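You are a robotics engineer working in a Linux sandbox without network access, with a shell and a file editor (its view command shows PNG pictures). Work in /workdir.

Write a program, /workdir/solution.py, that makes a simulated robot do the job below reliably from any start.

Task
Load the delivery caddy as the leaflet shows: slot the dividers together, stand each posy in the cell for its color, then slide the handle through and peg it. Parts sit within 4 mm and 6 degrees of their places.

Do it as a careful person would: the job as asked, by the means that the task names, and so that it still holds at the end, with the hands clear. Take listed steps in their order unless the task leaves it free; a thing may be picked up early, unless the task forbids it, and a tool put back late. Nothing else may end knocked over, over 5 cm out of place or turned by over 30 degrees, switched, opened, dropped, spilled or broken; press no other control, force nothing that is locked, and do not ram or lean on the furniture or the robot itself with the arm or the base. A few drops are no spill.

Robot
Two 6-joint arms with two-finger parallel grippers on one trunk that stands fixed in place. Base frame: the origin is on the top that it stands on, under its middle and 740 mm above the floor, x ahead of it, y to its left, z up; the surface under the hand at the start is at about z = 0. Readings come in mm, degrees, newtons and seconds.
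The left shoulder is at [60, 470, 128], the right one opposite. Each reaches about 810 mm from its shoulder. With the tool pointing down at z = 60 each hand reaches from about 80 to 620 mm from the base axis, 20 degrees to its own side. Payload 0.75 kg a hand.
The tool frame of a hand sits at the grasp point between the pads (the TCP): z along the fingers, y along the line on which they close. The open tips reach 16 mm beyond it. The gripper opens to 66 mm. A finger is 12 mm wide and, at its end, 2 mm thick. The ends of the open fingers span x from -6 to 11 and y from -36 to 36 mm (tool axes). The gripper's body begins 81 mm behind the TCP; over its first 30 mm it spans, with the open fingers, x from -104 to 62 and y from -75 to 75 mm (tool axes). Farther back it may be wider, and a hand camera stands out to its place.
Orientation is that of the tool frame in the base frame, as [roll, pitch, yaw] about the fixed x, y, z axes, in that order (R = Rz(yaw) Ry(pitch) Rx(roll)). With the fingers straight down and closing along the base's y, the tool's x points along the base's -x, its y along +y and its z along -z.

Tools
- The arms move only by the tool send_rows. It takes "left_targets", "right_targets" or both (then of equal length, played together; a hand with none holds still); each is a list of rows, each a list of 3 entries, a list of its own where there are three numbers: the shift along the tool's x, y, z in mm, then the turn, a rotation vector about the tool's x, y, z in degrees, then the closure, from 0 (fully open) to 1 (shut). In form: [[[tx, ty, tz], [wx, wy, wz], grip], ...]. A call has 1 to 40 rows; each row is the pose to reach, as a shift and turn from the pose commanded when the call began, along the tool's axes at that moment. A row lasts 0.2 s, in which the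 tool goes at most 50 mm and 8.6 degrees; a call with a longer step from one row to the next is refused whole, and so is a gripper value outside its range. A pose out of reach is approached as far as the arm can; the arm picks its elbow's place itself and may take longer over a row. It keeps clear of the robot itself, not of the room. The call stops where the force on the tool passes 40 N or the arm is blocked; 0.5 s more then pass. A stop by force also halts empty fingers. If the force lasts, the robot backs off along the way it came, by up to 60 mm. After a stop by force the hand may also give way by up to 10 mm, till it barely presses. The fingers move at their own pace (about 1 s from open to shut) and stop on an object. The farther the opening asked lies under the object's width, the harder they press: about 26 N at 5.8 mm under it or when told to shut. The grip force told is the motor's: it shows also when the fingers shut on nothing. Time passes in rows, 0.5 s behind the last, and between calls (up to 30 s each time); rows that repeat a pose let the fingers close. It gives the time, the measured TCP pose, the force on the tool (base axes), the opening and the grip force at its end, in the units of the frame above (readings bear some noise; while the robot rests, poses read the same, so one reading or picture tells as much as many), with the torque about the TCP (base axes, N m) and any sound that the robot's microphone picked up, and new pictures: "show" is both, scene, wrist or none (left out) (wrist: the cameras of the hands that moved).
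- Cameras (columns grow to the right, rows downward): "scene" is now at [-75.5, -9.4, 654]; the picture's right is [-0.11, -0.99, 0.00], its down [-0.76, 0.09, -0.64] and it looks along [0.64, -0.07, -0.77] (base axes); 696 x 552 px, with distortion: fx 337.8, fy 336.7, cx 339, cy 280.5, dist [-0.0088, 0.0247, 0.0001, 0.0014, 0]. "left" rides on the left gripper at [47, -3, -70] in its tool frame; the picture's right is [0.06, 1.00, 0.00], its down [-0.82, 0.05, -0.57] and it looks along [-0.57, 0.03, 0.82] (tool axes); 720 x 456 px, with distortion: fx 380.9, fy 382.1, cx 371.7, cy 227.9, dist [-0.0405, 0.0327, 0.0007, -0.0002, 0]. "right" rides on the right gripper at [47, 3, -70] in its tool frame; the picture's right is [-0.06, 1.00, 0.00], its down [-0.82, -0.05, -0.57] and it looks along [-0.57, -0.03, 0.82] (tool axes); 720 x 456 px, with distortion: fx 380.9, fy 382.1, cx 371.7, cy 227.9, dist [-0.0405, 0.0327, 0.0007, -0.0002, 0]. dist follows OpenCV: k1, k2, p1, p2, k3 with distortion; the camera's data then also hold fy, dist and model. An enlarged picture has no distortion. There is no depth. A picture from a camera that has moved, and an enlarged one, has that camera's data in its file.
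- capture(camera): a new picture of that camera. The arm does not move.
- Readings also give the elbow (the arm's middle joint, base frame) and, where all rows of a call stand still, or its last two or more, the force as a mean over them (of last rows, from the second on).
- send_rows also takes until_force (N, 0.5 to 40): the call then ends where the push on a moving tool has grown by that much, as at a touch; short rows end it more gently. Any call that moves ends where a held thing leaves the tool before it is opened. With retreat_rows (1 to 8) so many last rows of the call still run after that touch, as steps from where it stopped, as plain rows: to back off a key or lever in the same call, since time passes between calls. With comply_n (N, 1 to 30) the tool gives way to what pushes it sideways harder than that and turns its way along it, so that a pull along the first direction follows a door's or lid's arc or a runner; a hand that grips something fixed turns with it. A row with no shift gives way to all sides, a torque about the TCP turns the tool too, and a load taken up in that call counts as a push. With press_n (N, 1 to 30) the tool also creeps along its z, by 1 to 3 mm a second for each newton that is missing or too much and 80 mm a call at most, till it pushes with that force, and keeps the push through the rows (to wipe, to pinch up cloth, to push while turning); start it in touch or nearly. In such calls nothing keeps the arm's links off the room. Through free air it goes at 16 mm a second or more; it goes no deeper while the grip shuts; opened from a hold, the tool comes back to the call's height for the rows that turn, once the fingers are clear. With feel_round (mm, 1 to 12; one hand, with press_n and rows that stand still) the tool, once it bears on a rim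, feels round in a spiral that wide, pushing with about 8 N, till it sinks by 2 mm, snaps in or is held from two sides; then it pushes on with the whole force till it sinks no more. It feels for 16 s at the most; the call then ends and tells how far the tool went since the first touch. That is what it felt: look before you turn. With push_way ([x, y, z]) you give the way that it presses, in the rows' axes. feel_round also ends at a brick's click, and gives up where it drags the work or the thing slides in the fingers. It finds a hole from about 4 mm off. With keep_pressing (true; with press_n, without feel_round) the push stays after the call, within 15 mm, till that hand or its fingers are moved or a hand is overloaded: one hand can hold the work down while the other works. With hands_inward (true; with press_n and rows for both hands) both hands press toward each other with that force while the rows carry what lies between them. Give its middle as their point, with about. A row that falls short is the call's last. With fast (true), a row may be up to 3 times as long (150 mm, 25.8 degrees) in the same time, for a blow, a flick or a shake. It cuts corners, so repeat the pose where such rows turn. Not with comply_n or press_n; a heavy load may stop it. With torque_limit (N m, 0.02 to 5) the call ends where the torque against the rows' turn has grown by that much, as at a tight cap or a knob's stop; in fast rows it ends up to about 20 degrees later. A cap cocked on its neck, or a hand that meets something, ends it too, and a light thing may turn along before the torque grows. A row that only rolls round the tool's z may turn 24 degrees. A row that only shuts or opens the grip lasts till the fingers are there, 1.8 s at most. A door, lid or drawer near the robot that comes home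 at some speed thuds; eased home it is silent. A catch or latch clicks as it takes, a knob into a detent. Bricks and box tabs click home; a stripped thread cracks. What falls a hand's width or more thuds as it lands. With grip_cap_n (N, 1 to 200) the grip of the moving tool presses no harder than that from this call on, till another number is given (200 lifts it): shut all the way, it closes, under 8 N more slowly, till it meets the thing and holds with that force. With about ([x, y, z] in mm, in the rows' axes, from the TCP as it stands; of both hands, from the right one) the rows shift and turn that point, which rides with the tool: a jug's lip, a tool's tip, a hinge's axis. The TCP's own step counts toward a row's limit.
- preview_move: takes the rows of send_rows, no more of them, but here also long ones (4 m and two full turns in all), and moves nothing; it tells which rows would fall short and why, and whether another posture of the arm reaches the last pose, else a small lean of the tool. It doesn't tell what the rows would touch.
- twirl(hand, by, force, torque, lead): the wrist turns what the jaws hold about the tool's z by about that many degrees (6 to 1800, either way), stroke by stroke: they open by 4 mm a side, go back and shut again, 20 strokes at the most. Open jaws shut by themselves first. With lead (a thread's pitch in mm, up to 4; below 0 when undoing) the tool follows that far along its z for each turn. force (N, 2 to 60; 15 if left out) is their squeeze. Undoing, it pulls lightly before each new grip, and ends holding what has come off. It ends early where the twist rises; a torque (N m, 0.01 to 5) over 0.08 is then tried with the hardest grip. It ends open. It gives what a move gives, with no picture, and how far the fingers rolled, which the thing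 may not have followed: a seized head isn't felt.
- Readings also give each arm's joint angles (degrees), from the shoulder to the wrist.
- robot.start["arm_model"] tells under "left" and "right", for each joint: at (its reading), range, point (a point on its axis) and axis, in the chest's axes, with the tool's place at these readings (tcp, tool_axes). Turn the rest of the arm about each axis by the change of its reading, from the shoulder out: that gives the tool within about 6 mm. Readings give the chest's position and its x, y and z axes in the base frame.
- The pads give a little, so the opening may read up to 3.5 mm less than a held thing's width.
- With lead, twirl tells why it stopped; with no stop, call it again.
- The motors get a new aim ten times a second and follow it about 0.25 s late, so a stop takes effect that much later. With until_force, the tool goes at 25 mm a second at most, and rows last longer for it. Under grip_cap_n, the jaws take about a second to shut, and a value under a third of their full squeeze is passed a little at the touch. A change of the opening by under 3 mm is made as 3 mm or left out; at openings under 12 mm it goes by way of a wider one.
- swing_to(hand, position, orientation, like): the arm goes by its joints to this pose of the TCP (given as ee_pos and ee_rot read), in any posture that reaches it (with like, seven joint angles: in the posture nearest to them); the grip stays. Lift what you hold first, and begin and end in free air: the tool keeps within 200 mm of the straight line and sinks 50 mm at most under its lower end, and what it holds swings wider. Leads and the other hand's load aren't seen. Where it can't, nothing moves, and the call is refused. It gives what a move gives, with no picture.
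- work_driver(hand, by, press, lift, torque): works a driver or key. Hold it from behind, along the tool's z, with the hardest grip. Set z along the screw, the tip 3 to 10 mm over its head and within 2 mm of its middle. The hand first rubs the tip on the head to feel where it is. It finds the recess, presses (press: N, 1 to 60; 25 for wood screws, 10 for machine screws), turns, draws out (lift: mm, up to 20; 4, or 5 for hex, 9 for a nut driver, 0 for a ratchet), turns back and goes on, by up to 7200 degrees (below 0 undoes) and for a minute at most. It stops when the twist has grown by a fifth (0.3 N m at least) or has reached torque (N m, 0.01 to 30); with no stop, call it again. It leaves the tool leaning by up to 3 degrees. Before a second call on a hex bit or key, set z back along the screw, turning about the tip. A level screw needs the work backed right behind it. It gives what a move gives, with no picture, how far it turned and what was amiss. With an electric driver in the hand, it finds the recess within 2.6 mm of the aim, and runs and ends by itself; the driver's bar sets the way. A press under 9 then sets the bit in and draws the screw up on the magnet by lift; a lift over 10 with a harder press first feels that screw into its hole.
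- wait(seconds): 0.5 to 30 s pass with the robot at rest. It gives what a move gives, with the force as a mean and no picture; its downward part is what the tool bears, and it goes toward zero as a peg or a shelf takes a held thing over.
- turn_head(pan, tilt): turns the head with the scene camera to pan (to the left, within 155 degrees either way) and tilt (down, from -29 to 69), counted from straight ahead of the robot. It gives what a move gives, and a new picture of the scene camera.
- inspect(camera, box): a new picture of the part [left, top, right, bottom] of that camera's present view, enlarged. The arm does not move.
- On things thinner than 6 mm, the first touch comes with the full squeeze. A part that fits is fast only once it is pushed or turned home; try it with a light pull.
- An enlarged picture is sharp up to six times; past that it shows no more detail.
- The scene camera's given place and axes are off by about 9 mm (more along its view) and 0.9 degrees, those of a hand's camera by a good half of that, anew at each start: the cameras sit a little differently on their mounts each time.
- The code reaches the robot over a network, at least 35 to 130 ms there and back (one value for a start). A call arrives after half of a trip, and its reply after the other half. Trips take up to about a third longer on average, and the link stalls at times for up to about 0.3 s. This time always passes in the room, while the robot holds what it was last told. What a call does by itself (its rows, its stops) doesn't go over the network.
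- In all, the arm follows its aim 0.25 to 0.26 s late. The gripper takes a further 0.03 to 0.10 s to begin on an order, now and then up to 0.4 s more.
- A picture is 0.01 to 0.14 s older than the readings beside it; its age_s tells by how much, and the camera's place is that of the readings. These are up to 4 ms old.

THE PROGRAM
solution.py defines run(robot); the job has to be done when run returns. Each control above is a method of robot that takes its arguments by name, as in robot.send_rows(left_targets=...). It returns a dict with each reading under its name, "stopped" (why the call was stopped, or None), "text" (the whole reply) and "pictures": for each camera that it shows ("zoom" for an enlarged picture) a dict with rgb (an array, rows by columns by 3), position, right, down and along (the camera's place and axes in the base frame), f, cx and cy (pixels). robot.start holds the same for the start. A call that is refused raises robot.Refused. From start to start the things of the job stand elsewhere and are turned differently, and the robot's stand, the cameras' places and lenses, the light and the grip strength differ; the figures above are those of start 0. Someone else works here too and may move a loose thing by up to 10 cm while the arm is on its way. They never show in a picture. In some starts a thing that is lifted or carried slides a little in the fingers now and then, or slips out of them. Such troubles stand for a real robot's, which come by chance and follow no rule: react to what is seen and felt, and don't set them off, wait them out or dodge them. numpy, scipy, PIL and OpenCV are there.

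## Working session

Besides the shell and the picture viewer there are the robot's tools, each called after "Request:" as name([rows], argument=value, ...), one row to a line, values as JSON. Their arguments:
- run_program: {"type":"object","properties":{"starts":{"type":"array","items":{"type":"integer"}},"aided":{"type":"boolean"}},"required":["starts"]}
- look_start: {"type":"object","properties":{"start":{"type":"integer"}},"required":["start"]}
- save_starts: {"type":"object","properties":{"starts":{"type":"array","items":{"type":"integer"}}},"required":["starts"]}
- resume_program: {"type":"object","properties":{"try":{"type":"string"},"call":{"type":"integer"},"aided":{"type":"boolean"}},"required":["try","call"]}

Start 0 reads:
time_s: 0.0
left_ee_pos: [335.5, 114.9, 236.2]
left_ee_rot: [179.4, -0.4, 179.9]
left_wrist_force: [0.6, -0.9, 0.7]
left_moment: [-0.04, -0.01, 0.01]
left_opening: 66.0
left_grasp_force: 0.0
left_joint angles: [52.2, 19.3, 0.0, 62.2, 0.0, 99.3, 52.1]
left_elbow: [155.3, 346.9, 390.8]
right_ee_pos: [309.4, -172.7, 237.5]
right_ee_rot: [-179.4, -0.3, 180.0]
right_wrist_force: [-0.9, -0.2, -0.1]
right_moment: [0.0, -0.01, 0.01]
right_opening: 66.0
right_grasp_force: 0.0
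right_joint angles: [50.1, 6.1, 0.0, 80.6, -0.1, 93.9, 50.0]
right_elbow: [118.0, -399.9, 420.0]
chest position: [-0.1, 0.1, 128.1]
chest axes: [[1.0, -0.0004, 0.0], [0.0004, 1.0, 0.0], [0.0, 0.0, 1.0]]
head pan, tilt: [-6.4, 50.2]
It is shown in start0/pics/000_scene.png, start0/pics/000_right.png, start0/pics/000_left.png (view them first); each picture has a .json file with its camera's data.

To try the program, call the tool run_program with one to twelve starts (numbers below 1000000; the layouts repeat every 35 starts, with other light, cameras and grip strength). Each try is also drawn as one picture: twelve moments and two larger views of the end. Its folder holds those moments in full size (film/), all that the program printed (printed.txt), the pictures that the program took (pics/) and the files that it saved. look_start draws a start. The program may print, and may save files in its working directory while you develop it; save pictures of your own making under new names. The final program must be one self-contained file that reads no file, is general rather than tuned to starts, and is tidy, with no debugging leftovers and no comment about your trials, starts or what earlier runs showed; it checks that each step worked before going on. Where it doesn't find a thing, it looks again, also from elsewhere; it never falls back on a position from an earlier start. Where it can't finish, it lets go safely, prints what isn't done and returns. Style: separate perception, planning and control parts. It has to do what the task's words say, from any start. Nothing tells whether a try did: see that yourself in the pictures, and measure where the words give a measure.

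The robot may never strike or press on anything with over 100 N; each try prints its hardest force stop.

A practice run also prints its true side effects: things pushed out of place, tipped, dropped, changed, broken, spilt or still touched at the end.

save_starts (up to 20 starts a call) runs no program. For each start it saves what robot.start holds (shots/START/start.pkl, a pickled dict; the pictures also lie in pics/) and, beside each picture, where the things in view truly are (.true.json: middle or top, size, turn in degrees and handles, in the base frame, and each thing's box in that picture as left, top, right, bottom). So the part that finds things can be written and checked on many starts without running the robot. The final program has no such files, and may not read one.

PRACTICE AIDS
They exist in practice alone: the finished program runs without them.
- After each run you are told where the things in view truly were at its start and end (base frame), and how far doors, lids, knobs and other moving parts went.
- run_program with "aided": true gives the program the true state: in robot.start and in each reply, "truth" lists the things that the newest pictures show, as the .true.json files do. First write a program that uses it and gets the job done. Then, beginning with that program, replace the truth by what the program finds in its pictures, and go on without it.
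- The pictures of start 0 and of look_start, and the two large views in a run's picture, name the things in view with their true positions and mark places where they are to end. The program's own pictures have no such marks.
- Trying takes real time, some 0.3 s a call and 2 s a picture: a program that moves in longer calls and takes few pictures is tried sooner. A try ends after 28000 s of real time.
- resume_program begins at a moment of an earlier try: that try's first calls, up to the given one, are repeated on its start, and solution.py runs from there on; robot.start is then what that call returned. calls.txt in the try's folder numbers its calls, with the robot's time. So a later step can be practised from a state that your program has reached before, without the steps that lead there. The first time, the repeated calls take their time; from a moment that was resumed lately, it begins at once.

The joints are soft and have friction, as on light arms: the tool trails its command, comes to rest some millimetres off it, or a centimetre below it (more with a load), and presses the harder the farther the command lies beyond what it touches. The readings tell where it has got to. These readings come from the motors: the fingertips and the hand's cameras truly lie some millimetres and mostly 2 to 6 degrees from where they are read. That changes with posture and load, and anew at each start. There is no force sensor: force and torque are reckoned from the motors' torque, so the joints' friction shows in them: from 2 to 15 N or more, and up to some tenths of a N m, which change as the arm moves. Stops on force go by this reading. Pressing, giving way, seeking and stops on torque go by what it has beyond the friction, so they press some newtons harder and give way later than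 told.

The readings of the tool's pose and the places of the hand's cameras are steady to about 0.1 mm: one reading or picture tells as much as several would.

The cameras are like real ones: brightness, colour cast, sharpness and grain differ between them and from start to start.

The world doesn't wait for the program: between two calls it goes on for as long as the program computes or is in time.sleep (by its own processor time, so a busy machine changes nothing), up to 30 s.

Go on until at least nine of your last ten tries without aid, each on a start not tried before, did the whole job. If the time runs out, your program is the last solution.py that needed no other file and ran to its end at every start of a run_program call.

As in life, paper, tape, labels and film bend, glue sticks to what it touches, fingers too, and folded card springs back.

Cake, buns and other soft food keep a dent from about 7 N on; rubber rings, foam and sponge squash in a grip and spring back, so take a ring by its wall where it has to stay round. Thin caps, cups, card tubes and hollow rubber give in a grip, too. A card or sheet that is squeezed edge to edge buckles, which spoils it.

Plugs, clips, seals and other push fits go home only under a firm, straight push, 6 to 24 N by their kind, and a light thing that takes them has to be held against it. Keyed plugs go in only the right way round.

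```bash
cd /workdir; ls -laR . | head -50; cat start0/pics/*.json; nproc; free -g; python3 -c "import cv2, scipy, numpy; print(cv2.__version__, scipy.__version__, numpy.__version__)"; python3 --version
```

```text
.:
total 16
drwxr-xr-x  4 agent agent 4096 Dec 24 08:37 .
drwxr-xr-x 22 root  root  4096 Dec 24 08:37 ..
drwxr-xr-x  2 agent agent 4096 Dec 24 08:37 pics
drwxr-xr-x  3 agent agent 4096 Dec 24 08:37 start0

./pics:
total 8
drwxr-xr-x 2 agent agent 4096 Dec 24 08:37 .
drwxr-xr-x 4 agent agent 4096 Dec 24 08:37 ..

./start0:
total 12
drwxr-xr-x 3 agent agent 4096 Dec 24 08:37 .
drwxr-xr-x 4 agent agent 4096 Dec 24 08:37 ..
drwxr-xr-x 2 agent agent 4096 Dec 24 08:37 pics

./start0/pics:
total 1428
drwxr-xr-x 2 agent agent   4096 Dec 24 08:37 .
drwxr-xr-x 3 agent agent   4096 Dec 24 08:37 ..
-rw-r--r-- 1 agent agent    274 Jan  1  1970 000_left.json
-rw-r--r-- 1 agent agent 469270 Jan  1  1970 000_left.png
-rw-r--r-- 1 agent agent    274 Jan  1  1970 000_right.json
-rw-r--r-- 1 agent agent 424824 Jan  1  1970 000_right.png
-rw-r--r-- 1 agent agent    273 Jan  1  1970 000_scene.json
-rw-r--r-- 1 agent agent 544003 Jan  1  1970 000_scene.png
{"position": [289.1, 111.7, 306.6], "right": [-0.0576, 0.9983, 0.0126], "down": [0.8215, 0.0402, 0.5688], "along": [0.5673, 0.0431, -0.8224], "f": 380.9, "cx": 371.7, "cy": 227.9, "fy": 382.1, "dist": [-0.0405, 0.0327, 0.0007, -0.0002, 0], "model": "radial", "age_s": 0.028}{"position": [261.7, -169.9, 307.7], "right": [0.0609, 0.9981, -0.009], "down": [0.82, -0.0449, 0.5705], "along": [0.5691, -0.0421, -0.8212], "f": 380.9, "cx": 371.7, "cy": 227.9, "fy": 382.1, "dist": [-0.0405, 0.0327, 0.0007, -0.0002, 0], "model": "radial", "age_s": 0.047}{"position": [-75.5, -9.4, 654.0], "right": [-0.1113, -0.9938, 0.0], "down": [-0.7635, 0.0855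, -0.6401], "along": [0.6362, -0.0712, -0.7683], "f": 337.8, "cx": 339.0, "cy": 280.5, "fy": 336.7, "dist": [-0.0088, 0.0247, 0.0001, 0.0014, 0], "model": "radial", "age_s": 0.026}2
               total        used        free      shared  buff/cache   available
Mem:               3           0           3           0           0           3
Swap:              0           0           0
4.12.0 1.16.1 2.3.5
Python 3.13.15
```

View /workdir/start0/pics/000_scene.png

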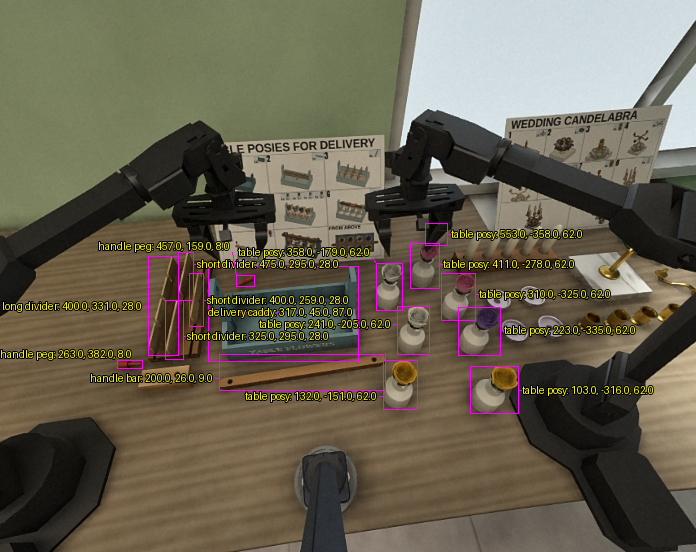

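View /workdir/start0/pics/000_right.png

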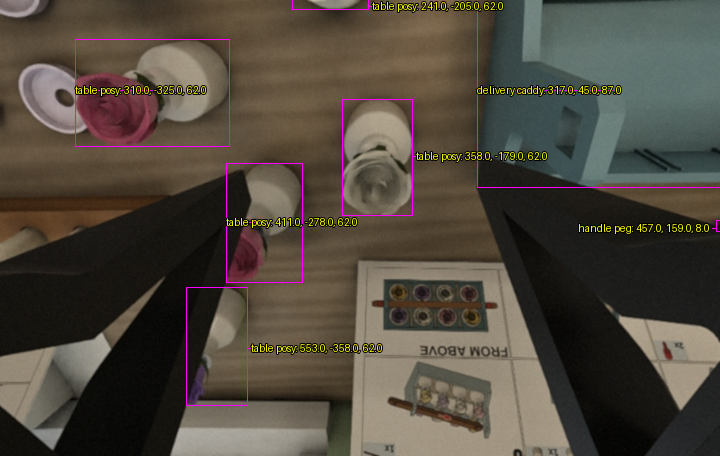

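View /workdir/start0/pics/000_left.png

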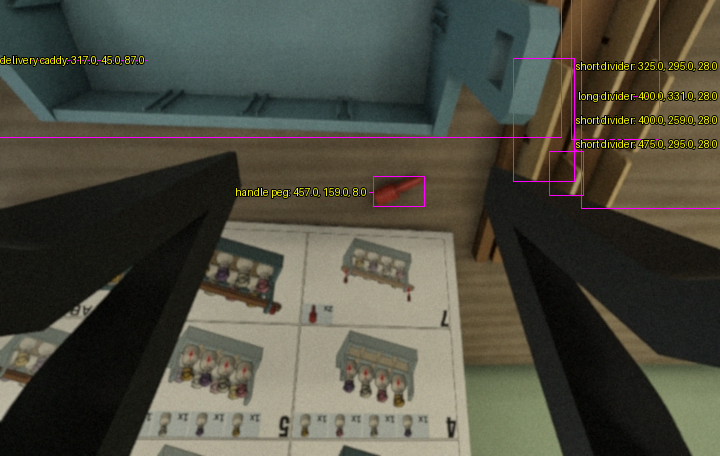

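Request:
save_starts(starts=[0,1,2,3,4,5,6,7,8,9,10,11,12,13,14,15,16,17,18,19])

```text
shots/0: start.pkl, pics/000_scene.true.json, pics/000_right.true.json, pics/000_left.true.json
shots/1: start.pkl, pics/000_scene.true.json, pics/000_right.true.json, pics/000_left.true.json
shots/2: start.pkl, pics/000_scene.true.json, pics/000_right.true.json, pics/000_left.true.json
shots/3: start.pkl, pics/000_scene.true.json, pics/000_right.true.json, pics/000_left.true.json
shots/4: start.pkl, pics/000_scene.true.json, pics/000_right.true.json, pics/000_left.true.json
shots/5: start.pkl, pics/000_scene.true.json, pics/000_right.true.json, pics/000_left.true.json
shots/6: start.pkl, pics/000_scene.true.json, pics/000_right.true.json, pics/000_left.true.json
shots/7: start.pkl, pics/000_scene.true.json, pics/000_right.true.json, pics/000_left.true.json
shots/8: start.pkl, pics/000_scene.true.json, pics/000_right.true.json, pics/000_left.true.json
shots/9: start.pkl, pics/000_scene.true.json, pics/000_right.true.json, pics/000_left.true.json
shots/10: start.pkl, pics/000_scene.true.json, pics/000_right.true.json, pics/000_left.true.json
shots/11: start.pkl, pics/000_scene.true.json, pics/000_right.true.json, pics/000_left.true.json
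shots/12: start.pkl, pics/000_scene.true.json, pics/000_right.true.json, pics/000_left.true.json
shots/13: start.pkl, pics/000_scene.true.json, pics/000_right.true.json, pics/000_left.true.json
shots/14: start.pkl, pics/000_scene.true.json, pics/000_right.true.json, pics/000_left.true.json
shots/15: start.pkl, pics/000_scene.true.json, pics/000_right.true.json, pics/000_left.true.json
shots/16: start.pkl, pics/000_scene.true.json, pics/000_right.true.json, pics/000_left.true.json
shots/17: start.pkl, pics/000_scene.true.json, pics/000_right.true.json, pics/000_left.true.json
shots/18: start.pkl, pics/000_scene.true.json, pics/000_right.true.json, pics/000_left.true.json
shots/19: start.pkl, pics/000_scene.true.json, pics/000_right.true.json, pics/000_left.true.json
```

Request:
save_starts(starts=[20,21,22,23,24,25,26,27,28,29,30,31,32,33,34])

```text
shots/20: start.pkl, pics/000_scene.true.json, pics/000_right.true.json, pics/000_left.true.json
shots/21: start.pkl, pics/000_scene.true.json, pics/000_right.true.json, pics/000_left.true.json
shots/22: start.pkl, pics/000_scene.true.json, pics/000_right.true.json, pics/000_left.true.json
shots/23: start.pkl, pics/000_scene.true.json, pics/000_right.true.json, pics/000_left.true.json
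shots/24: start.pkl, pics/000_scene.true.json, pics/000_right.true.json, pics/000_left.true.json
shots/25: start.pkl, pics/000_scene.true.json, pics/000_right.true.json, pics/000_left.true.json
shots/26: start.pkl, pics/000_scene.true.json, pics/000_right.true.json, pics/000_left.true.json
shots/27: start.pkl, pics/000_scene.true.json, pics/000_right.true.json, pics/000_left.true.json
shots/28: start.pkl, pics/000_scene.true.json, pics/000_right.true.json, pics/000_left.true.json
shots/29: start.pkl, pics/000_scene.true.json, pics/000_right.true.json, pics/000_left.true.json
shots/30: start.pkl, pics/000_scene.true.json, pics/000_right.true.json, pics/000_left.true.json
shots/31: start.pkl, pics/000_scene.true.json, pics/000_right.true.json, pics/000_left.true.json
shots/32: start.pkl, pics/000_scene.true.json, pics/000_right.true.json, pics/000_left.true.json
shots/33: start.pkl, pics/000_scene.true.json, pics/000_right.true.json, pics/000_left.true.json
shots/34: start.pkl, pics/000_scene.true.json, pics/000_right.true.json, pics/000_left.true.json
```

```bash
cd /workdir; ls shots/0 shots/0/pics; cat shots/0/pics/000_scene.true.json; echo; python3 -c "
import pickle
d=pickle.load(open('shots/0/start.pkl','rb'))
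for k,v in d.items():
    if k=='pictures':
        for c,p in v.items():
            print(c,{a:(b if a!='rgb' else b.shape) for a,b in p.items()})
    else: print(k,repr(v))
"
```

```text
shots/0:
pics
start.pkl

shots/0/pics:
000_left.json
000_left.png
000_left.true.json
000_right.json
000_right.png
000_right.true.json
000_scene.json
000_scene.png
000_scene.true.json
{"time_s": 0.0, "things": [{"name": "delivery caddy", "centre": [317.0, 45.0, 87.0], "size": [272.0, 140.0, 174.0], "yaw": -90.0, "tilt": 0, "foot_top_z": [0.0, 174.0], "box": [208, 266, 358, 361]}, {"name": "long divider", "centre": [400.0, 331.0, 28.0], "size": [251.0, 4.0, 44.0], "yaw": 0.0, "tilt": 0, "foot_top_z": [6.0, 50.0], "box": [148, 256, 178, 355]}, {"name": "short divider", "centre": [325.0, 295.0, 28.0], "size": [123.0, 4.0, 44.0], "yaw": 0.0, "tilt": 0, "foot_top_z": [6.0, 50.0], "box": [165, 300, 183, 359]}, {"name": "short divider", "centre": [475.0, 295.0, 28.0], "size": [123.0, 4.0, 44.0], "yaw": 0.0, "tilt": 0, "foot_top_z": [6.0, 50.0], "box": [178, 252, 193, 300]}, {"name": "short divider", "centre": [400.0, 259.0, 28.0], "size": [123.0, 4.0, 44.0], "yaw": 0.0, "tilt": 0, "foot_top_z": [6.0, 50.0], "box": [189, 273, 203, 326]}, {"name": "table posy", "centre": [411.0, -278.0, 62.0], "size": [52.0, 52.0, 124.0], "yaw": -80.0, "tilt": 0, "foot_top_z": [0.0, 124.0], "box": [410, 243, 439, 288]}, {"name": "table posy", "centre": [241.0, -205.0, 62.0], "size": [52.0, 52.0, 124.0], "yaw": 4.0, "tilt": 0, "foot_top_z": [0.0, 124.0], "box": [397, 306, 429, 354]}, {"name": "table posy", "centre": [553.0, -358.0, 62.0], "size": [52.0, 52.0, 124.0], "yaw": -85.0, "tilt": 0, "foot_top_z": [0.0, 124.0], "box": [425, 223, 447, 245]}, {"name": "table posy", "centre": [103.0, -316.0, 62.0], "size":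 [52.0, 52.0, 124.0], "yaw": -115.0, "tilt": 0, "foot_top_z": [0.0, 124.0], "box": [470, 366, 518, 413]}, {"name": "table posy", "centre": [132.0, -151.0, 62.0], "size": [52.0, 52.0, 124.0], "yaw": 69.0, "tilt": 0, "foot_top_z": [0.0, 124.0], "box": [383, 360, 417, 409]}, {"name": "table posy", "centre": [310.0, -325.0, 62.0], "size": [52.0, 52.0, 124.0], "yaw": 14.0, "tilt": 0, "foot_top_z": [0.0, 124.0], "box": [441, 273, 475, 320]}, {"name": "table posy", "centre": [358.0, -179.0, 62.0], "size": [52.0, 52.0, 124.0], "yaw": -118.0, "tilt": 0, "foot_top_z": [0.0, 124.0], "box": [376, 263, 402, 310]}, {"name": "table posy", "centre": [223.0, -335.0, 62.0], "size": [52.0, 52.0, 124.0], "yaw": -60.0, "tilt": 0, "foot_top_z": [0.0, 124.0], "box": [458, 307, 500, 355]}, {"name": "handle bar", "centre": [200.0, 26.0, 9.0], "size": [336.0, 18.0, 18.0], "yaw": -88.0, "tilt": 0, "foot_top_z": [0.0, 18.0], "box": [219, 354, 385, 390]}, {"name": "handle peg", "centre": [263.0, 382.0, 8.0], "size": [16.0, 16.0, 46.0], "yaw": 175.0, "tilt": 90, "foot_top_z": [0.0, 16.0], "box": [117, 360, 142, 368]}, {"name": "handle peg", "centre": [457.0, 159.0, 8.0], "size": [16.0, 16.0, 46.0], "yaw": 30.0, "tilt": 90, "foot_top_z": [0.0, 16.0], "box": [236, 275, 254, 286]}]}
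stopped None
text 'time_s: 0.0\nleft_ee_pos: [335.5, 114.9, 236.2]\nleft_ee_rot: [179.4, -0.4, 179.9]\nleft_wrist_force: [0.6, -0.9, 0.7]\nleft_moment: [-0.04, -0.01, 0.01]\nleft_opening: 66.0\nleft_grasp_force: 0.0\nleft_joint angles: [52.2, 19.3, 0.0, 62.2, 0.0, 99.3, 52.1]\nleft_elbow: [155.3, 346.9, 390.8]\nright_ee_pos: [309.4, -172.7, 237.5]\nright_ee_rot: [-179.4, -0.3, 180.0]\nright_wrist_force: [-0.9, -0.2, -0.1]\nright_moment: [0.0, -0.01, 0.01]\nright_opening: 66.0\nright_grasp_force: 0.0\nright_joint angles: [50.1, 6.1, 0.0, 80.6, -0.1, 93.9, 50.0]\nright_elbow: [118.0, -399.9, 420.0]\nchest position: [-0.1, 0.1, 128.1]\nchest axes: [[1.0, -0.0004, 0.0], [0.0004, 1.0, 0.0], [0.0, 0.0, 1.0]]\nhead pan, tilt: [-6.4, 50.2]'
time_s 0.0
left_ee_pos [335.5, 114.9, 236.2]
left_ee_rot [179.4, -0.4, 179.9]
left_wrist_force [0.6, -0.9, 0.7]
left_moment [-0.04, -0.01, 0.01]
left_opening 66.0
left_grasp_force 0.0
left_joint angles [52.2, 19.3, 0.0, 62.2, 0.0, 99.3, 52.1]
left_elbow [155.3, 346.9, 390.8]
right_ee_pos [309.4, -172.7, 237.5]
right_ee_rot [-179.4, -0.3, 180.0]
right_wrist_force [-0.9, -0.2, -0.1]
right_moment [0.0, -0.01, 0.01]
right_opening 66.0
right_grasp_force 0.0
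right_joint angles [50.1, 6.1, 0.0, 80.6, -0.1, 93.9, 50.0]
right_elbow [118.0, -399.9, 420.0]
chest position [-0.1, 0.1, 128.1]
chest axes [[1.0, -0.0004, 0.0], [0.0004, 1.0, 0.0], [0.0, 0.0, 1.0]]
head pan, tilt [-6.4, 50.2]
scene {'position': array([-75.5,  -9.4, 654. ]), 'right': array([-0.1113, -0.9938,  0.    ]), 'down': array([-0.7635,  0.0855, -0.6401]), 'along': array([ 0.6362, -0.0712, -0.7683]), 'f': 337.8, 'cx': 339.0, 'cy': 280.5, 'fy': 336.7, 'dist': array([-0.0088,  0.0247,  0.0001,  0.0014,  0.    ]), 'model': 'radial', 'age_s': 0.026, 'rgb': (552, 696, 3)}
right {'position': array([ 261.7, -169.9,  307.7]), 'right': array([ 0.0609,  0.9981, -0.009 ]), 'down': array([ 0.82  , -0.0449,  0.5705]), 'along': array([ 0.5691, -0.0421, -0.8212]), 'f': 380.9, 'cx': 371.7, 'cy': 227.9, 'fy': 382.1, 'dist': array([-0.0405,  0.0327,  0.0007, -0.0002,  0.    ]), 'model': 'radial', 'age_s': 0.047, 'rgb': (456, 720, 3)}
left {'position': array([289.1, 111.7, 306.6]), 'right': array([-0.0576,  0.9983,  0.0126]), 'down': array([0.8215, 0.0402, 0.5688]), 'along': array([ 0.5673,  0.0431, -0.8224]), 'f': 380.9, 'cx': 371.7, 'cy': 227.9, 'fy': 382.1, 'dist': array([-0.0405,  0.0327,  0.0007, -0.0002,  0.    ]), 'model': 'radial', 'age_s': 0.028, 'rgb': (456, 720, 3)}
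arm_model {'left': {'at': [52.2, 19.32, 0.0, 62.15, 0.0, 99.33, 52.07], 'range': [[-175.0, 175.0], [-104.0, 70.0], [0.0, 0.0], [2.0, 178.0], [-175.0, 175.0], [-105.0, 126.0], [-175.0, 175.0]], 'point': [[60.0, 470.0, -48.0], [60.0, 470.0, 0.0], [60.0, 470.0, 0.0], [155.3, 347.2, 263.4], [276.5, 190.9, 293.1], [337.1, 112.8, 307.9], [336.2, 113.9, 203.2]], 'axis': [[0.0, 0.0, -1.0], [0.7902, 0.6129, 0.0], [0.0, 0.0, 0.0], [0.7902, 0.6129, 0.0], [-0.6061, 0.7814, -0.1483], [0.7902, 0.6129, 0.0], [0.0085, -0.011, 0.9999]], 'slides': [False, False, False, False, False, False, False], 'tcp': [335.5, 115.0, 108.2], 'tool_axes': [[-1.0, 0.0015, 0.0078], [0.0016, 0.9999, 0.011], [-0.0077, 0.011, -0.9999]]}, 'right': {'at': [50.07, 6.1, 0.0, 80.64, -0.1, 93.92, 50.04], 'range': [[-175.0, 175.0], [-104.0, 70.0], [0.0, 0.0], [2.0, 178.0], [-175.0, 175.0], [-105.0, 126.0], [-175.0, 175.0]], 'point': [[60.0, -470.0, -48.0], [60.0, -470.0, 0.0], [60.0, -470.0, 0.0], [118.5, -400.1, 292.0], [246.6, -247.0, 303.4], [310.7, -170.5, 309.1], [310.1, -171.5, 204.3]], 'axis': [[0.0, 0.0, 1.0], [-0.7668, 0.6418, 0.0], [0.0, 0.0, 0.0], [-0.7668, 0.6418, 0.0], [0.6408, 0.7656, 0.0569], [-0.7668, 0.6419, -0.0017], [-0.0061, -0.01, -0.9999]], 'slides': [False, False, False, False, False, False, False], 'tcp': [309.6, -172.4, 109.3], 'tool_axes': [[-1.0, 0.0004, 0.0053], [0.0004, 1.0, -0.01], [-0.0053, -0.01, -0.9999]]}}
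```

```bash
cd /workdir; mkdir -p dev; cat > dev/summ.py <<'E'
import json,pickle,numpy as np
for s in range(35):
    T={}
    for c in ['scene','left','right']:
        for t in json.load(open(f'shots/{s}/pics/000_{c}.true.json'))['things']:
            T[(t['name'],tuple(t['centre']))]=t
    d=pickle.load(open(f'shots/{s}/start.pkl','rb'))
    print('==',s,'L',d['left_ee_pos'],'R',d['right_ee_pos'],'head',d['head pan, tilt'],d['pictures']['scene']['position'],d['pictures']['scene']['f'],d['pictures']['scene']['rgb'].shape,d['pictures']['left']['f'],d['pictures']['left']['rgb'].shape)
    for n in ['delivery caddy','long divider','short divider','handle bar','handle peg','table posy']:
        L=[t for t in T.values() if t['name']==n]
        print('  ',n,L[0]['size'] if L else None,' '.join(f"({t['centre'][0]:.0f},{t['centre'][1]:.0f},{t['centre'][2]:.0f}"+(f"|{t['yaw']:.0f})" if n!='table posy' else ')') for t in L))
E
python3 dev/summ.py | head -130
```

```text
== 0 L [335.5, 114.9, 236.2] R [309.4, -172.7, 237.5] head [-6.4, 50.2] [-75.5  -9.4 654. ] 337.8 (552, 696, 3) 380.9 (456, 720, 3)
   delivery caddy [272.0, 140.0, 174.0] (317,45,87|-90)
   long divider [251.0, 4.0, 44.0] (400,331,28|0)
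   short divider [123.0, 4.0, 44.0] (325,295,28|0) (475,295,28|0) (400,259,28|0)
   handle bar [336.0, 18.0, 18.0] (200,26,9|-88)
   handle peg [16.0, 16.0, 46.0] (263,382,8|175) (457,159,8|30)
   table posy [52.0, 52.0, 124.0] (411,-278,62) (241,-205,62) (553,-358,62) (103,-316,62) (132,-151,62) (310,-325,62) (358,-179,62) (223,-335,62)
== 1 L [342.1, 92.9, 235.6] R [301.1, -187.8, 299.6] head [0.3, 54.0] [-7.940e+01  5.000e-01  6.485e+02] 276.1 (552, 696, 3) 380.9 (456, 720, 3)
   delivery caddy [272.0, 140.0, 174.0] (377,38,87|-83)
   long divider [251.0, 4.0, 44.0] (409,358,28|-11)
   short divider [123.0, 4.0, 44.0] (329,337,28|-11) (476,309,28|-11) (395,288,28|-11)
   handle bar [336.0, 18.0, 18.0] (238,27,9|93)
   handle peg [16.0, 16.0, 46.0] (167,33,8|-47) (197,105,8|-108)
   table posy [52.0, 52.0, 124.0] (373,-313,62) (572,-256,62) (475,-321,62) (120,-158,62) (251,-368,62) (428,-180,62) (247,-218,62) (341,-174,62)
== 2 L [319.2, 270.5, 239.4] R [351.2, -47.9, 236.2] head [14.9, 58.6] [-87.6  19.2 642.4] 343.0 (552, 696, 3) 380.9 (456, 720, 3)
   delivery caddy [272.0, 140.0, 174.0] (336,162,87|93)
   long divider [251.0, 4.0, 44.0] (403,546,28|6)
   short divider [123.0, 4.0, 44.0] (332,502,28|6) (481,517,28|6) (410,474,28|6)
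   handle bar [336.0, 18.0, 18.0] (104,220,9|73)
   handle peg [16.0, 16.0, 46.0] (281,393,8|-97) (216,188,8|111)
   table posy [52.0, 52.0, 124.0] (414,-34,62) (542,-186,62) (505,-77,62) (134,-45,62) (144,-159,62) (405,-123,62) (310,-29,62) (224,-61,62)
== 3 L [305.9, 179.6, 257.4] R [338.3, -105.1, 236.7] head [4.4, 59.8] [-86.9   5.6 640.8] 305.9 (552, 696, 3) 380.9 (456, 720, 3)
   delivery caddy [272.0, 140.0, 174.0] (345,80,87|-90)
   long divider [251.0, 4.0, 44.0] (452,409,28|-3)
   short divider [123.0, 4.0, 44.0] (376,377,28|-3) (525,369,28|-3) (449,337,28|-3)
   handle bar [336.0, 18.0, 18.0] (126,103,9|70)
   handle peg [16.0, 16.0, 46.0] (338,247,8|-24) (417,260,8|84)
   table posy [52.0, 52.0, 124.0] (171,-189,62) (294,-133,62) (366,-121,62) (513,-193,62) (657,-240,62) (473,-73,62) (469,115,62) (400,-252,62)
== 4 L [340.8, 97.1, 236.5] R [341.8, -241.1, 238.5] head [-1.6, 54.1] [-79.5  -2.2 648.4] 330.1 (552, 696, 3) 380.9 (456, 720, 3)
   delivery caddy [272.0, 140.0, 174.0] (359,14,87|-91)
   long divider [251.0, 4.0, 44.0] (386,365,28|-2)
   short divider [123.0, 4.0, 44.0] (309,332,28|-2) (459,326,28|-2) (383,293,28|-2)
   handle bar [336.0, 18.0, 18.0] (227,61,9|-91)
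   handle peg [16.0, 16.0, 46.0] (185,381,8|-173) (172,95,8|-88)
   table posy [52.0, 52.0, 124.0] (463,-319,62) (371,-318,62) (547,-314,62) (76,-156,62) (68,-253,62) (323,-217,62) (131,-37,62) (153,-298,62)
== 5 L [273.8, 316.7, 351.9] R [290.1, -4.5, 235.4] head [8.5, 65.2] [-94.8   9.8 634.2] 273.1 (552, 696, 3) 380.9 (456, 720, 3)
   delivery caddy [272.0, 140.0, 174.0] (320,158,87|-88)
   long divider [251.0, 4.0, 44.0] (394,468,28|-5)
   short divider [123.0, 4.0, 44.0] (316,439,28|-5) (465,425,28|-5) (387,397,28|-5)
   handle bar [336.0, 18.0, 18.0] (199,104,9|-92)
   handle peg [16.0, 16.0, 46.0] (178,402,8|7) (151,352,8|98)
   table posy [52.0, 52.0, 124.0] (454,-192,62) (129,-5,62) (473,157,62) (87,104,62) (127,-203,62) (374,-85,62) (249,-191,62) (449,2,62)
== 6 L [300.4, 187.5, 272.8] R [332.4, -122.9, 237.7] head [-0.7, 58.6] [-85.1  -1.  642.2] 279.6 (552, 696, 3) 380.9 (456, 720, 3)
   delivery caddy [272.0, 140.0, 174.0] (398,57,87|-86)
   long divider [251.0, 4.0, 44.0] (389,345,28|5)
   short divider [123.0, 4.0, 44.0] (317,303,28|5) (466,315,28|5) (394,273,28|5)
   handle bar [336.0, 18.0, 18.0] (268,9,9|-97)
   handle peg [16.0, 16.0, 46.0] (131,118,8|-153) (302,415,8|36)
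   table posy [52.0, 52.0, 124.0] (104,-121,62) (454,-146,62) (323,-330,62) (499,-296,62) (69,-208,62) (410,-278,62) (368,-147,62) (170,-227,62)
== 7 L [328.0, 134.8, 261.3] R [265.7, -117.1, 292.0] head [-0.4, 60.4] [-8.74e+01 -5.00e-01  6.40e+02] 281.3 (552, 696, 3) 380.9 (456, 720, 3)
   delivery caddy [272.0, 140.0, 174.0] (330,9,87|-89)
   long divider [251.0, 4.0, 44.0] (400,331,28|0)
   short divider [123.0, 4.0, 44.0] (325,295,28|0) (475,295,28|0) (400,259,28|0)
   handle bar [336.0, 18.0, 18.0] (220,30,9|-90)
   handle peg [16.0, 16.0, 46.0] (481,383,8|-8) (132,81,8|-59)
   table posy [52.0, 52.0, 124.0] (461,-60,62) (330,-248,62) (456,-287,62) (231,-228,62) (68,-201,62) (206,-317,62) (469,-155,62) (164,-70,62)
== 8 L [289.4, 22.7, 235.4] R [339.2, -292.2, 287.2] head [0.8, 53.6] [-78.8   1.1 649.2] 268.1 (552, 696, 3) 380.9 (456, 720, 3)
   delivery caddy [272.0, 140.0, 174.0] (329,-29,87|-90)
   long divider [251.0, 4.0, 44.0] (404,329,28|-11)
   short divider [123.0, 4.0, 44.0] (324,307,28|-11) (471,279,28|-11) (391,258,28|-11)
   handle bar [336.0, 18.0, 18.0] (183,-42,9|-78)
   handle peg [16.0, 16.0, 46.0] (441,207,8|-38) (397,143,8|110)
   table posy [52.0, 52.0, 124.0] (419,-370,62) (250,-277,62) (477,-279,62) (69,-106,62) (282,-373,62) (558,-286,62) (382,-223,62) (168,-287,62)
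== 9 L [312.5, 167.2, 237.1] R [333.4, -119.1, 235.9] head [-7.5, 53.1] [-79.  -10.7 649.8] 266.2 (552, 696, 3) 380.9 (456, 720, 3)
   delivery caddy [272.0, 140.0, 174.0] (328,26,87|-86)
   long divider [251.0, 4.0, 44.0] (452,367,28|-13)
   short divider [123.0, 4.0, 44.0] (371,349,28|-13) (517,314,28|-13) (435,297,28|-13)
   handle bar [336.0, 18.0, 18.0] (214,30,9|-92)
   handle peg [16.0, 16.0, 46.0] (485,211,8|140) (310,207,8|-166)
   table posy [52.0, 52.0, 124.0] (558,-386,62) (466,-76,62) (377,-194,62) (104,7,62) (211,-195,62) (470,-167,62) (330,-332,62) (143,-94,62)
== 10 L [324.0, 144.2, 236.4] R [315.7, -161.7, 264.8] head [-6.1, 54.4] [-80.4  -8.5 647.9] 366.1 (552, 696, 3) 380.9 (456, 720, 3)
   delivery caddy [272.0, 140.0, 174.0] (342,21,87|-85)
   long divider [251.0, 4.0, 44.0] (420,372,28|9)
   short divider [123.0, 4.0, 44.0] (351,325,28|9) (499,349,28|9) (431,301,28|9)
   handle bar [336.0, 18.0, 18.0] (229,13,9|-88)
   handle peg [16.0, 16.0, 46.0] (122,106,8|-165) (439,192,8|75)
   table posy [52.0, 52.0, 124.0] (568,-255,62) (233,-319,62) (667,-296,62) (75,-297,62) (151,-65,62) (381,-310,62) (382,-196,62) (116,-194,62)
== 11 L [284.3, 212.0, 308.4] R [289.7, -12.2, 235.3] head [12.6, 55.6] [-83.2  17.2 646.3] 344.9 (552, 696, 3) 380.9 (456, 720, 3)
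   delivery caddy [272.0, 140.0, 174.0] (324,158,87|-81)
   long divider [251.0, 4.0, 44.0] (442,441,28|4)
   short divider [123.0, 4.0, 44.0] (370,400,28|4) (519,411,28|4) (447,369,28|4)
   handle bar [336.0, 18.0, 18.0] (461,51,9|-95)
   handle peg [16.0, 16.0, 46.0] (218,518,8|-106) (115,150,8|-172)
   table posy [52.0, 52.0, 124.0] (300,-245,62) (395,-31,62) (426,-208,62) (330,-163,62) (254,-42,62) (94,1,62) (598,-158,62) (142,-110,62)
== 12 L [342.7, 91.7, 235.8] R [310.1, -171.4, 237.4] head [-7.0, 55.7] [-82.   -9.6 646.2] 339.1 (552, 696, 3) 380.9 (456, 720, 3)
   delivery caddy [272.0, 140.0, 174.0] (303,1,87|-103)
   long divider [251.0, 4.0, 44.0] (376,293,28|-5)
   short divider [123.0, 4.0, 44.0] (298,264,28|-5) (448,252,28|-5) (370,222,28|-5)
   handle bar [336.0, 18.0, 18.0] (179,-33,9|-90)
   handle peg [16.0, 16.0, 46.0] (124,83,8|-146) (125,336,8|-153)
   table posy [52.0, 52.0, 124.0] (108,-176,62) (242,-212,62) (372,-311,62) (139,-291,62) (279,-355,62) (511,-301,62) (485,-421,62) (-1,-322,62)
== 13 L [357.3, 218.8, 237.8] R [349.0, -58.6, 235.8] head [-8.6, 61.1] [-89.3 -10.6 639. ] 319.1 (552, 696, 3) 380.9 (456, 720, 3)
   delivery caddy [272.0, 140.0, 174.0] (341,19,87|-101)
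   long divider [251.0, 4.0, 44.0] (375,351,28|-2)
   short divider [123.0, 4.0, 44.0] (299,317,28|-2) (449,312,28|-2) (373,279,28|-2)
   handle bar [336.0, 18.0, 18.0] (188,14,9|-87)
   handle peg [16.0, 16.0, 46.0] (247,223,8|84) (78,215,8|-127)
   table posy [52.0, 52.0, 124.0] (326,-282,62) (79,60,62) (260,-198,62) (522,-309,62) (105,-69,62) (411,-212,62) (179,-200,62) (150,-285,62)
== 14 L [326.1, 262.9, 281.9] R [338.7, -102.8, 237.0] head [11.1, 53.3] [-80.1  15.8 649.6] 285.7 (552, 696, 3) 380.9 (456, 720, 3)
   delivery caddy [272.0, 140.0, 174.0] (343,122,87|95)
   long divider [251.0, 4.0, 44.0] (413,405,28|0)
   short divider [123.0, 4.0, 44.0] (338,369,28|0) (488,369,28|0) (413,333,28|0)
   handle bar [336.0, 18.0, 18.0] (219,103,9|91)
   handle peg [16.0, 16.0, 46.0] (163,316,8|-137) (139,217,8|10)
   table posy [52.0, 52.0, 124.0] (442,-265,62) (451,-70,62) (539,-240,62) (110,-62,62) (174,-214,62) (477,25,62) (437,-146,62) (284,-111,62)
== 15 L [336.4, 112.1, 236.0] R [320.5, -150.0, 236.9] head [1.1, 58.8] [-85.4   1.5 642. ] 333.8 (552, 696, 3) 380.9 (456, 720, 3)
   delivery caddy [272.0, 140.0, 174.0] (341,67,87|-93)
   long divider [251.0, 4.0, 44.0] (418,340,28|-1)
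   short divider [123.0, 4.0, 44.0] (343,306,28|-1) (493,303,28|-1) (417,268,28|-1)
   handle bar [336.0, 18.0, 18.0] (144,44,9|-104)
   handle peg [16.0, 16.0, 46.0] (481,221,8|-179) (244,382,8|-48)
   table posy [52.0, 52.0, 124.0] (332,-257,62) (48,-228,62) (333,-165,62) (190,-211,62) (440,-309,62) (470,-208,62) (619,-261,62) (192,-326,62)
== 16 L [334.2, 118.9, 237.7] R [308.4, -174.5, 239.0] head [-2.9, 57.3] [-83.5  -3.9 644. ] 360.1 (552, 696, 3) 380.9 (456, 720, 3)
   delivery caddy [272.0, 140.0, 174.0] (390,24,87|78)
   long divider [251.0, 4.0, 44.0] (430,363,28|-6)
   short divider [123.0, 4.0, 44.0] (352,335,28|-6) (501,319,28|-6) (423,291,28|-6)
   handle bar [336.0, 18.0, 18.0] (186,61,9|86)
   handle peg [16.0, 16.0, 46.0] (237,349,8|-172) (121,224,8|96)
   table posy [52.0, 52.0, 124.0] (275,-354,62) (402,-294,62) (609,-279,62) (305,-173,62) (399,-214,62) (497,-236,62) (44,-109,62) (93,-256,62)
== 17 L [335.4, 113.6, 236.4] R [331.8, -124.1, 236.3] head [0.8, 51.7] [-76.7   1.3 651.9] 286.9 (552, 696, 3) 380.9 (456, 720, 3)
   delivery caddy [272.0, 140.0, 174.0] (319,1,87|-87)
   long divider [251.0, 4.0, 44.0] (350,281,28|0)
   short divider [123.0, 4.0, 44.0] (275,245,28|0) (425,245,28|0) (350,209,28|0)
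   handle bar [336.0, 18.0, 18.0] (182,-33,9|-88)
   handle peg [16.0, 16.0, 46.0] (100,310,8|168) (227,332,8|6)
   table posy [52.0, 52.0, 124.0] (227,-358,62) (116,-9,62) (405,-337,62) (242,-186,62) (115,-243,62) (347,-204,62) (131,-331,62) (579,-295,62)
== 18 L [344.3, 238.0, 238.1] R [335.5, -111.6, 236.1] head [-2.2, 50.7] [-75.6  -3.2 653.3] 307.6 (552, 696, 3) 380.9 (456, 720, 3)
   delivery caddy [272.0, 140.0, 174.0] (338,60,87|-89)
   long divider [251.0, 4.0, 44.0] (400,381,28|0)
   short divider [123.0, 4.0, 44.0] (325,345,28|0) (475,345,28|0) (400,309,28|0)Exception ignored on flushing sys.stdout:
BrokenPipeError: [Errno 32] Broken pipe
```

```bash
cd /workdir; python3 -c "
import pickle,numpy as np,cv2
ims=[pickle.load(open(f'shots/{s}/start.pkl','rb'))['pictures']['scene']['rgb'] for s in range(1,7)]
ims=[cv2.resize(i,(696,552)) for i in ims]
m=np.vstack([np.hstack(ims[i*3:i*3+3]) for i in range(2)])
cv2.imwrite('dev/m.png',m[...,::-1])
"
```

```text
(no output)
```

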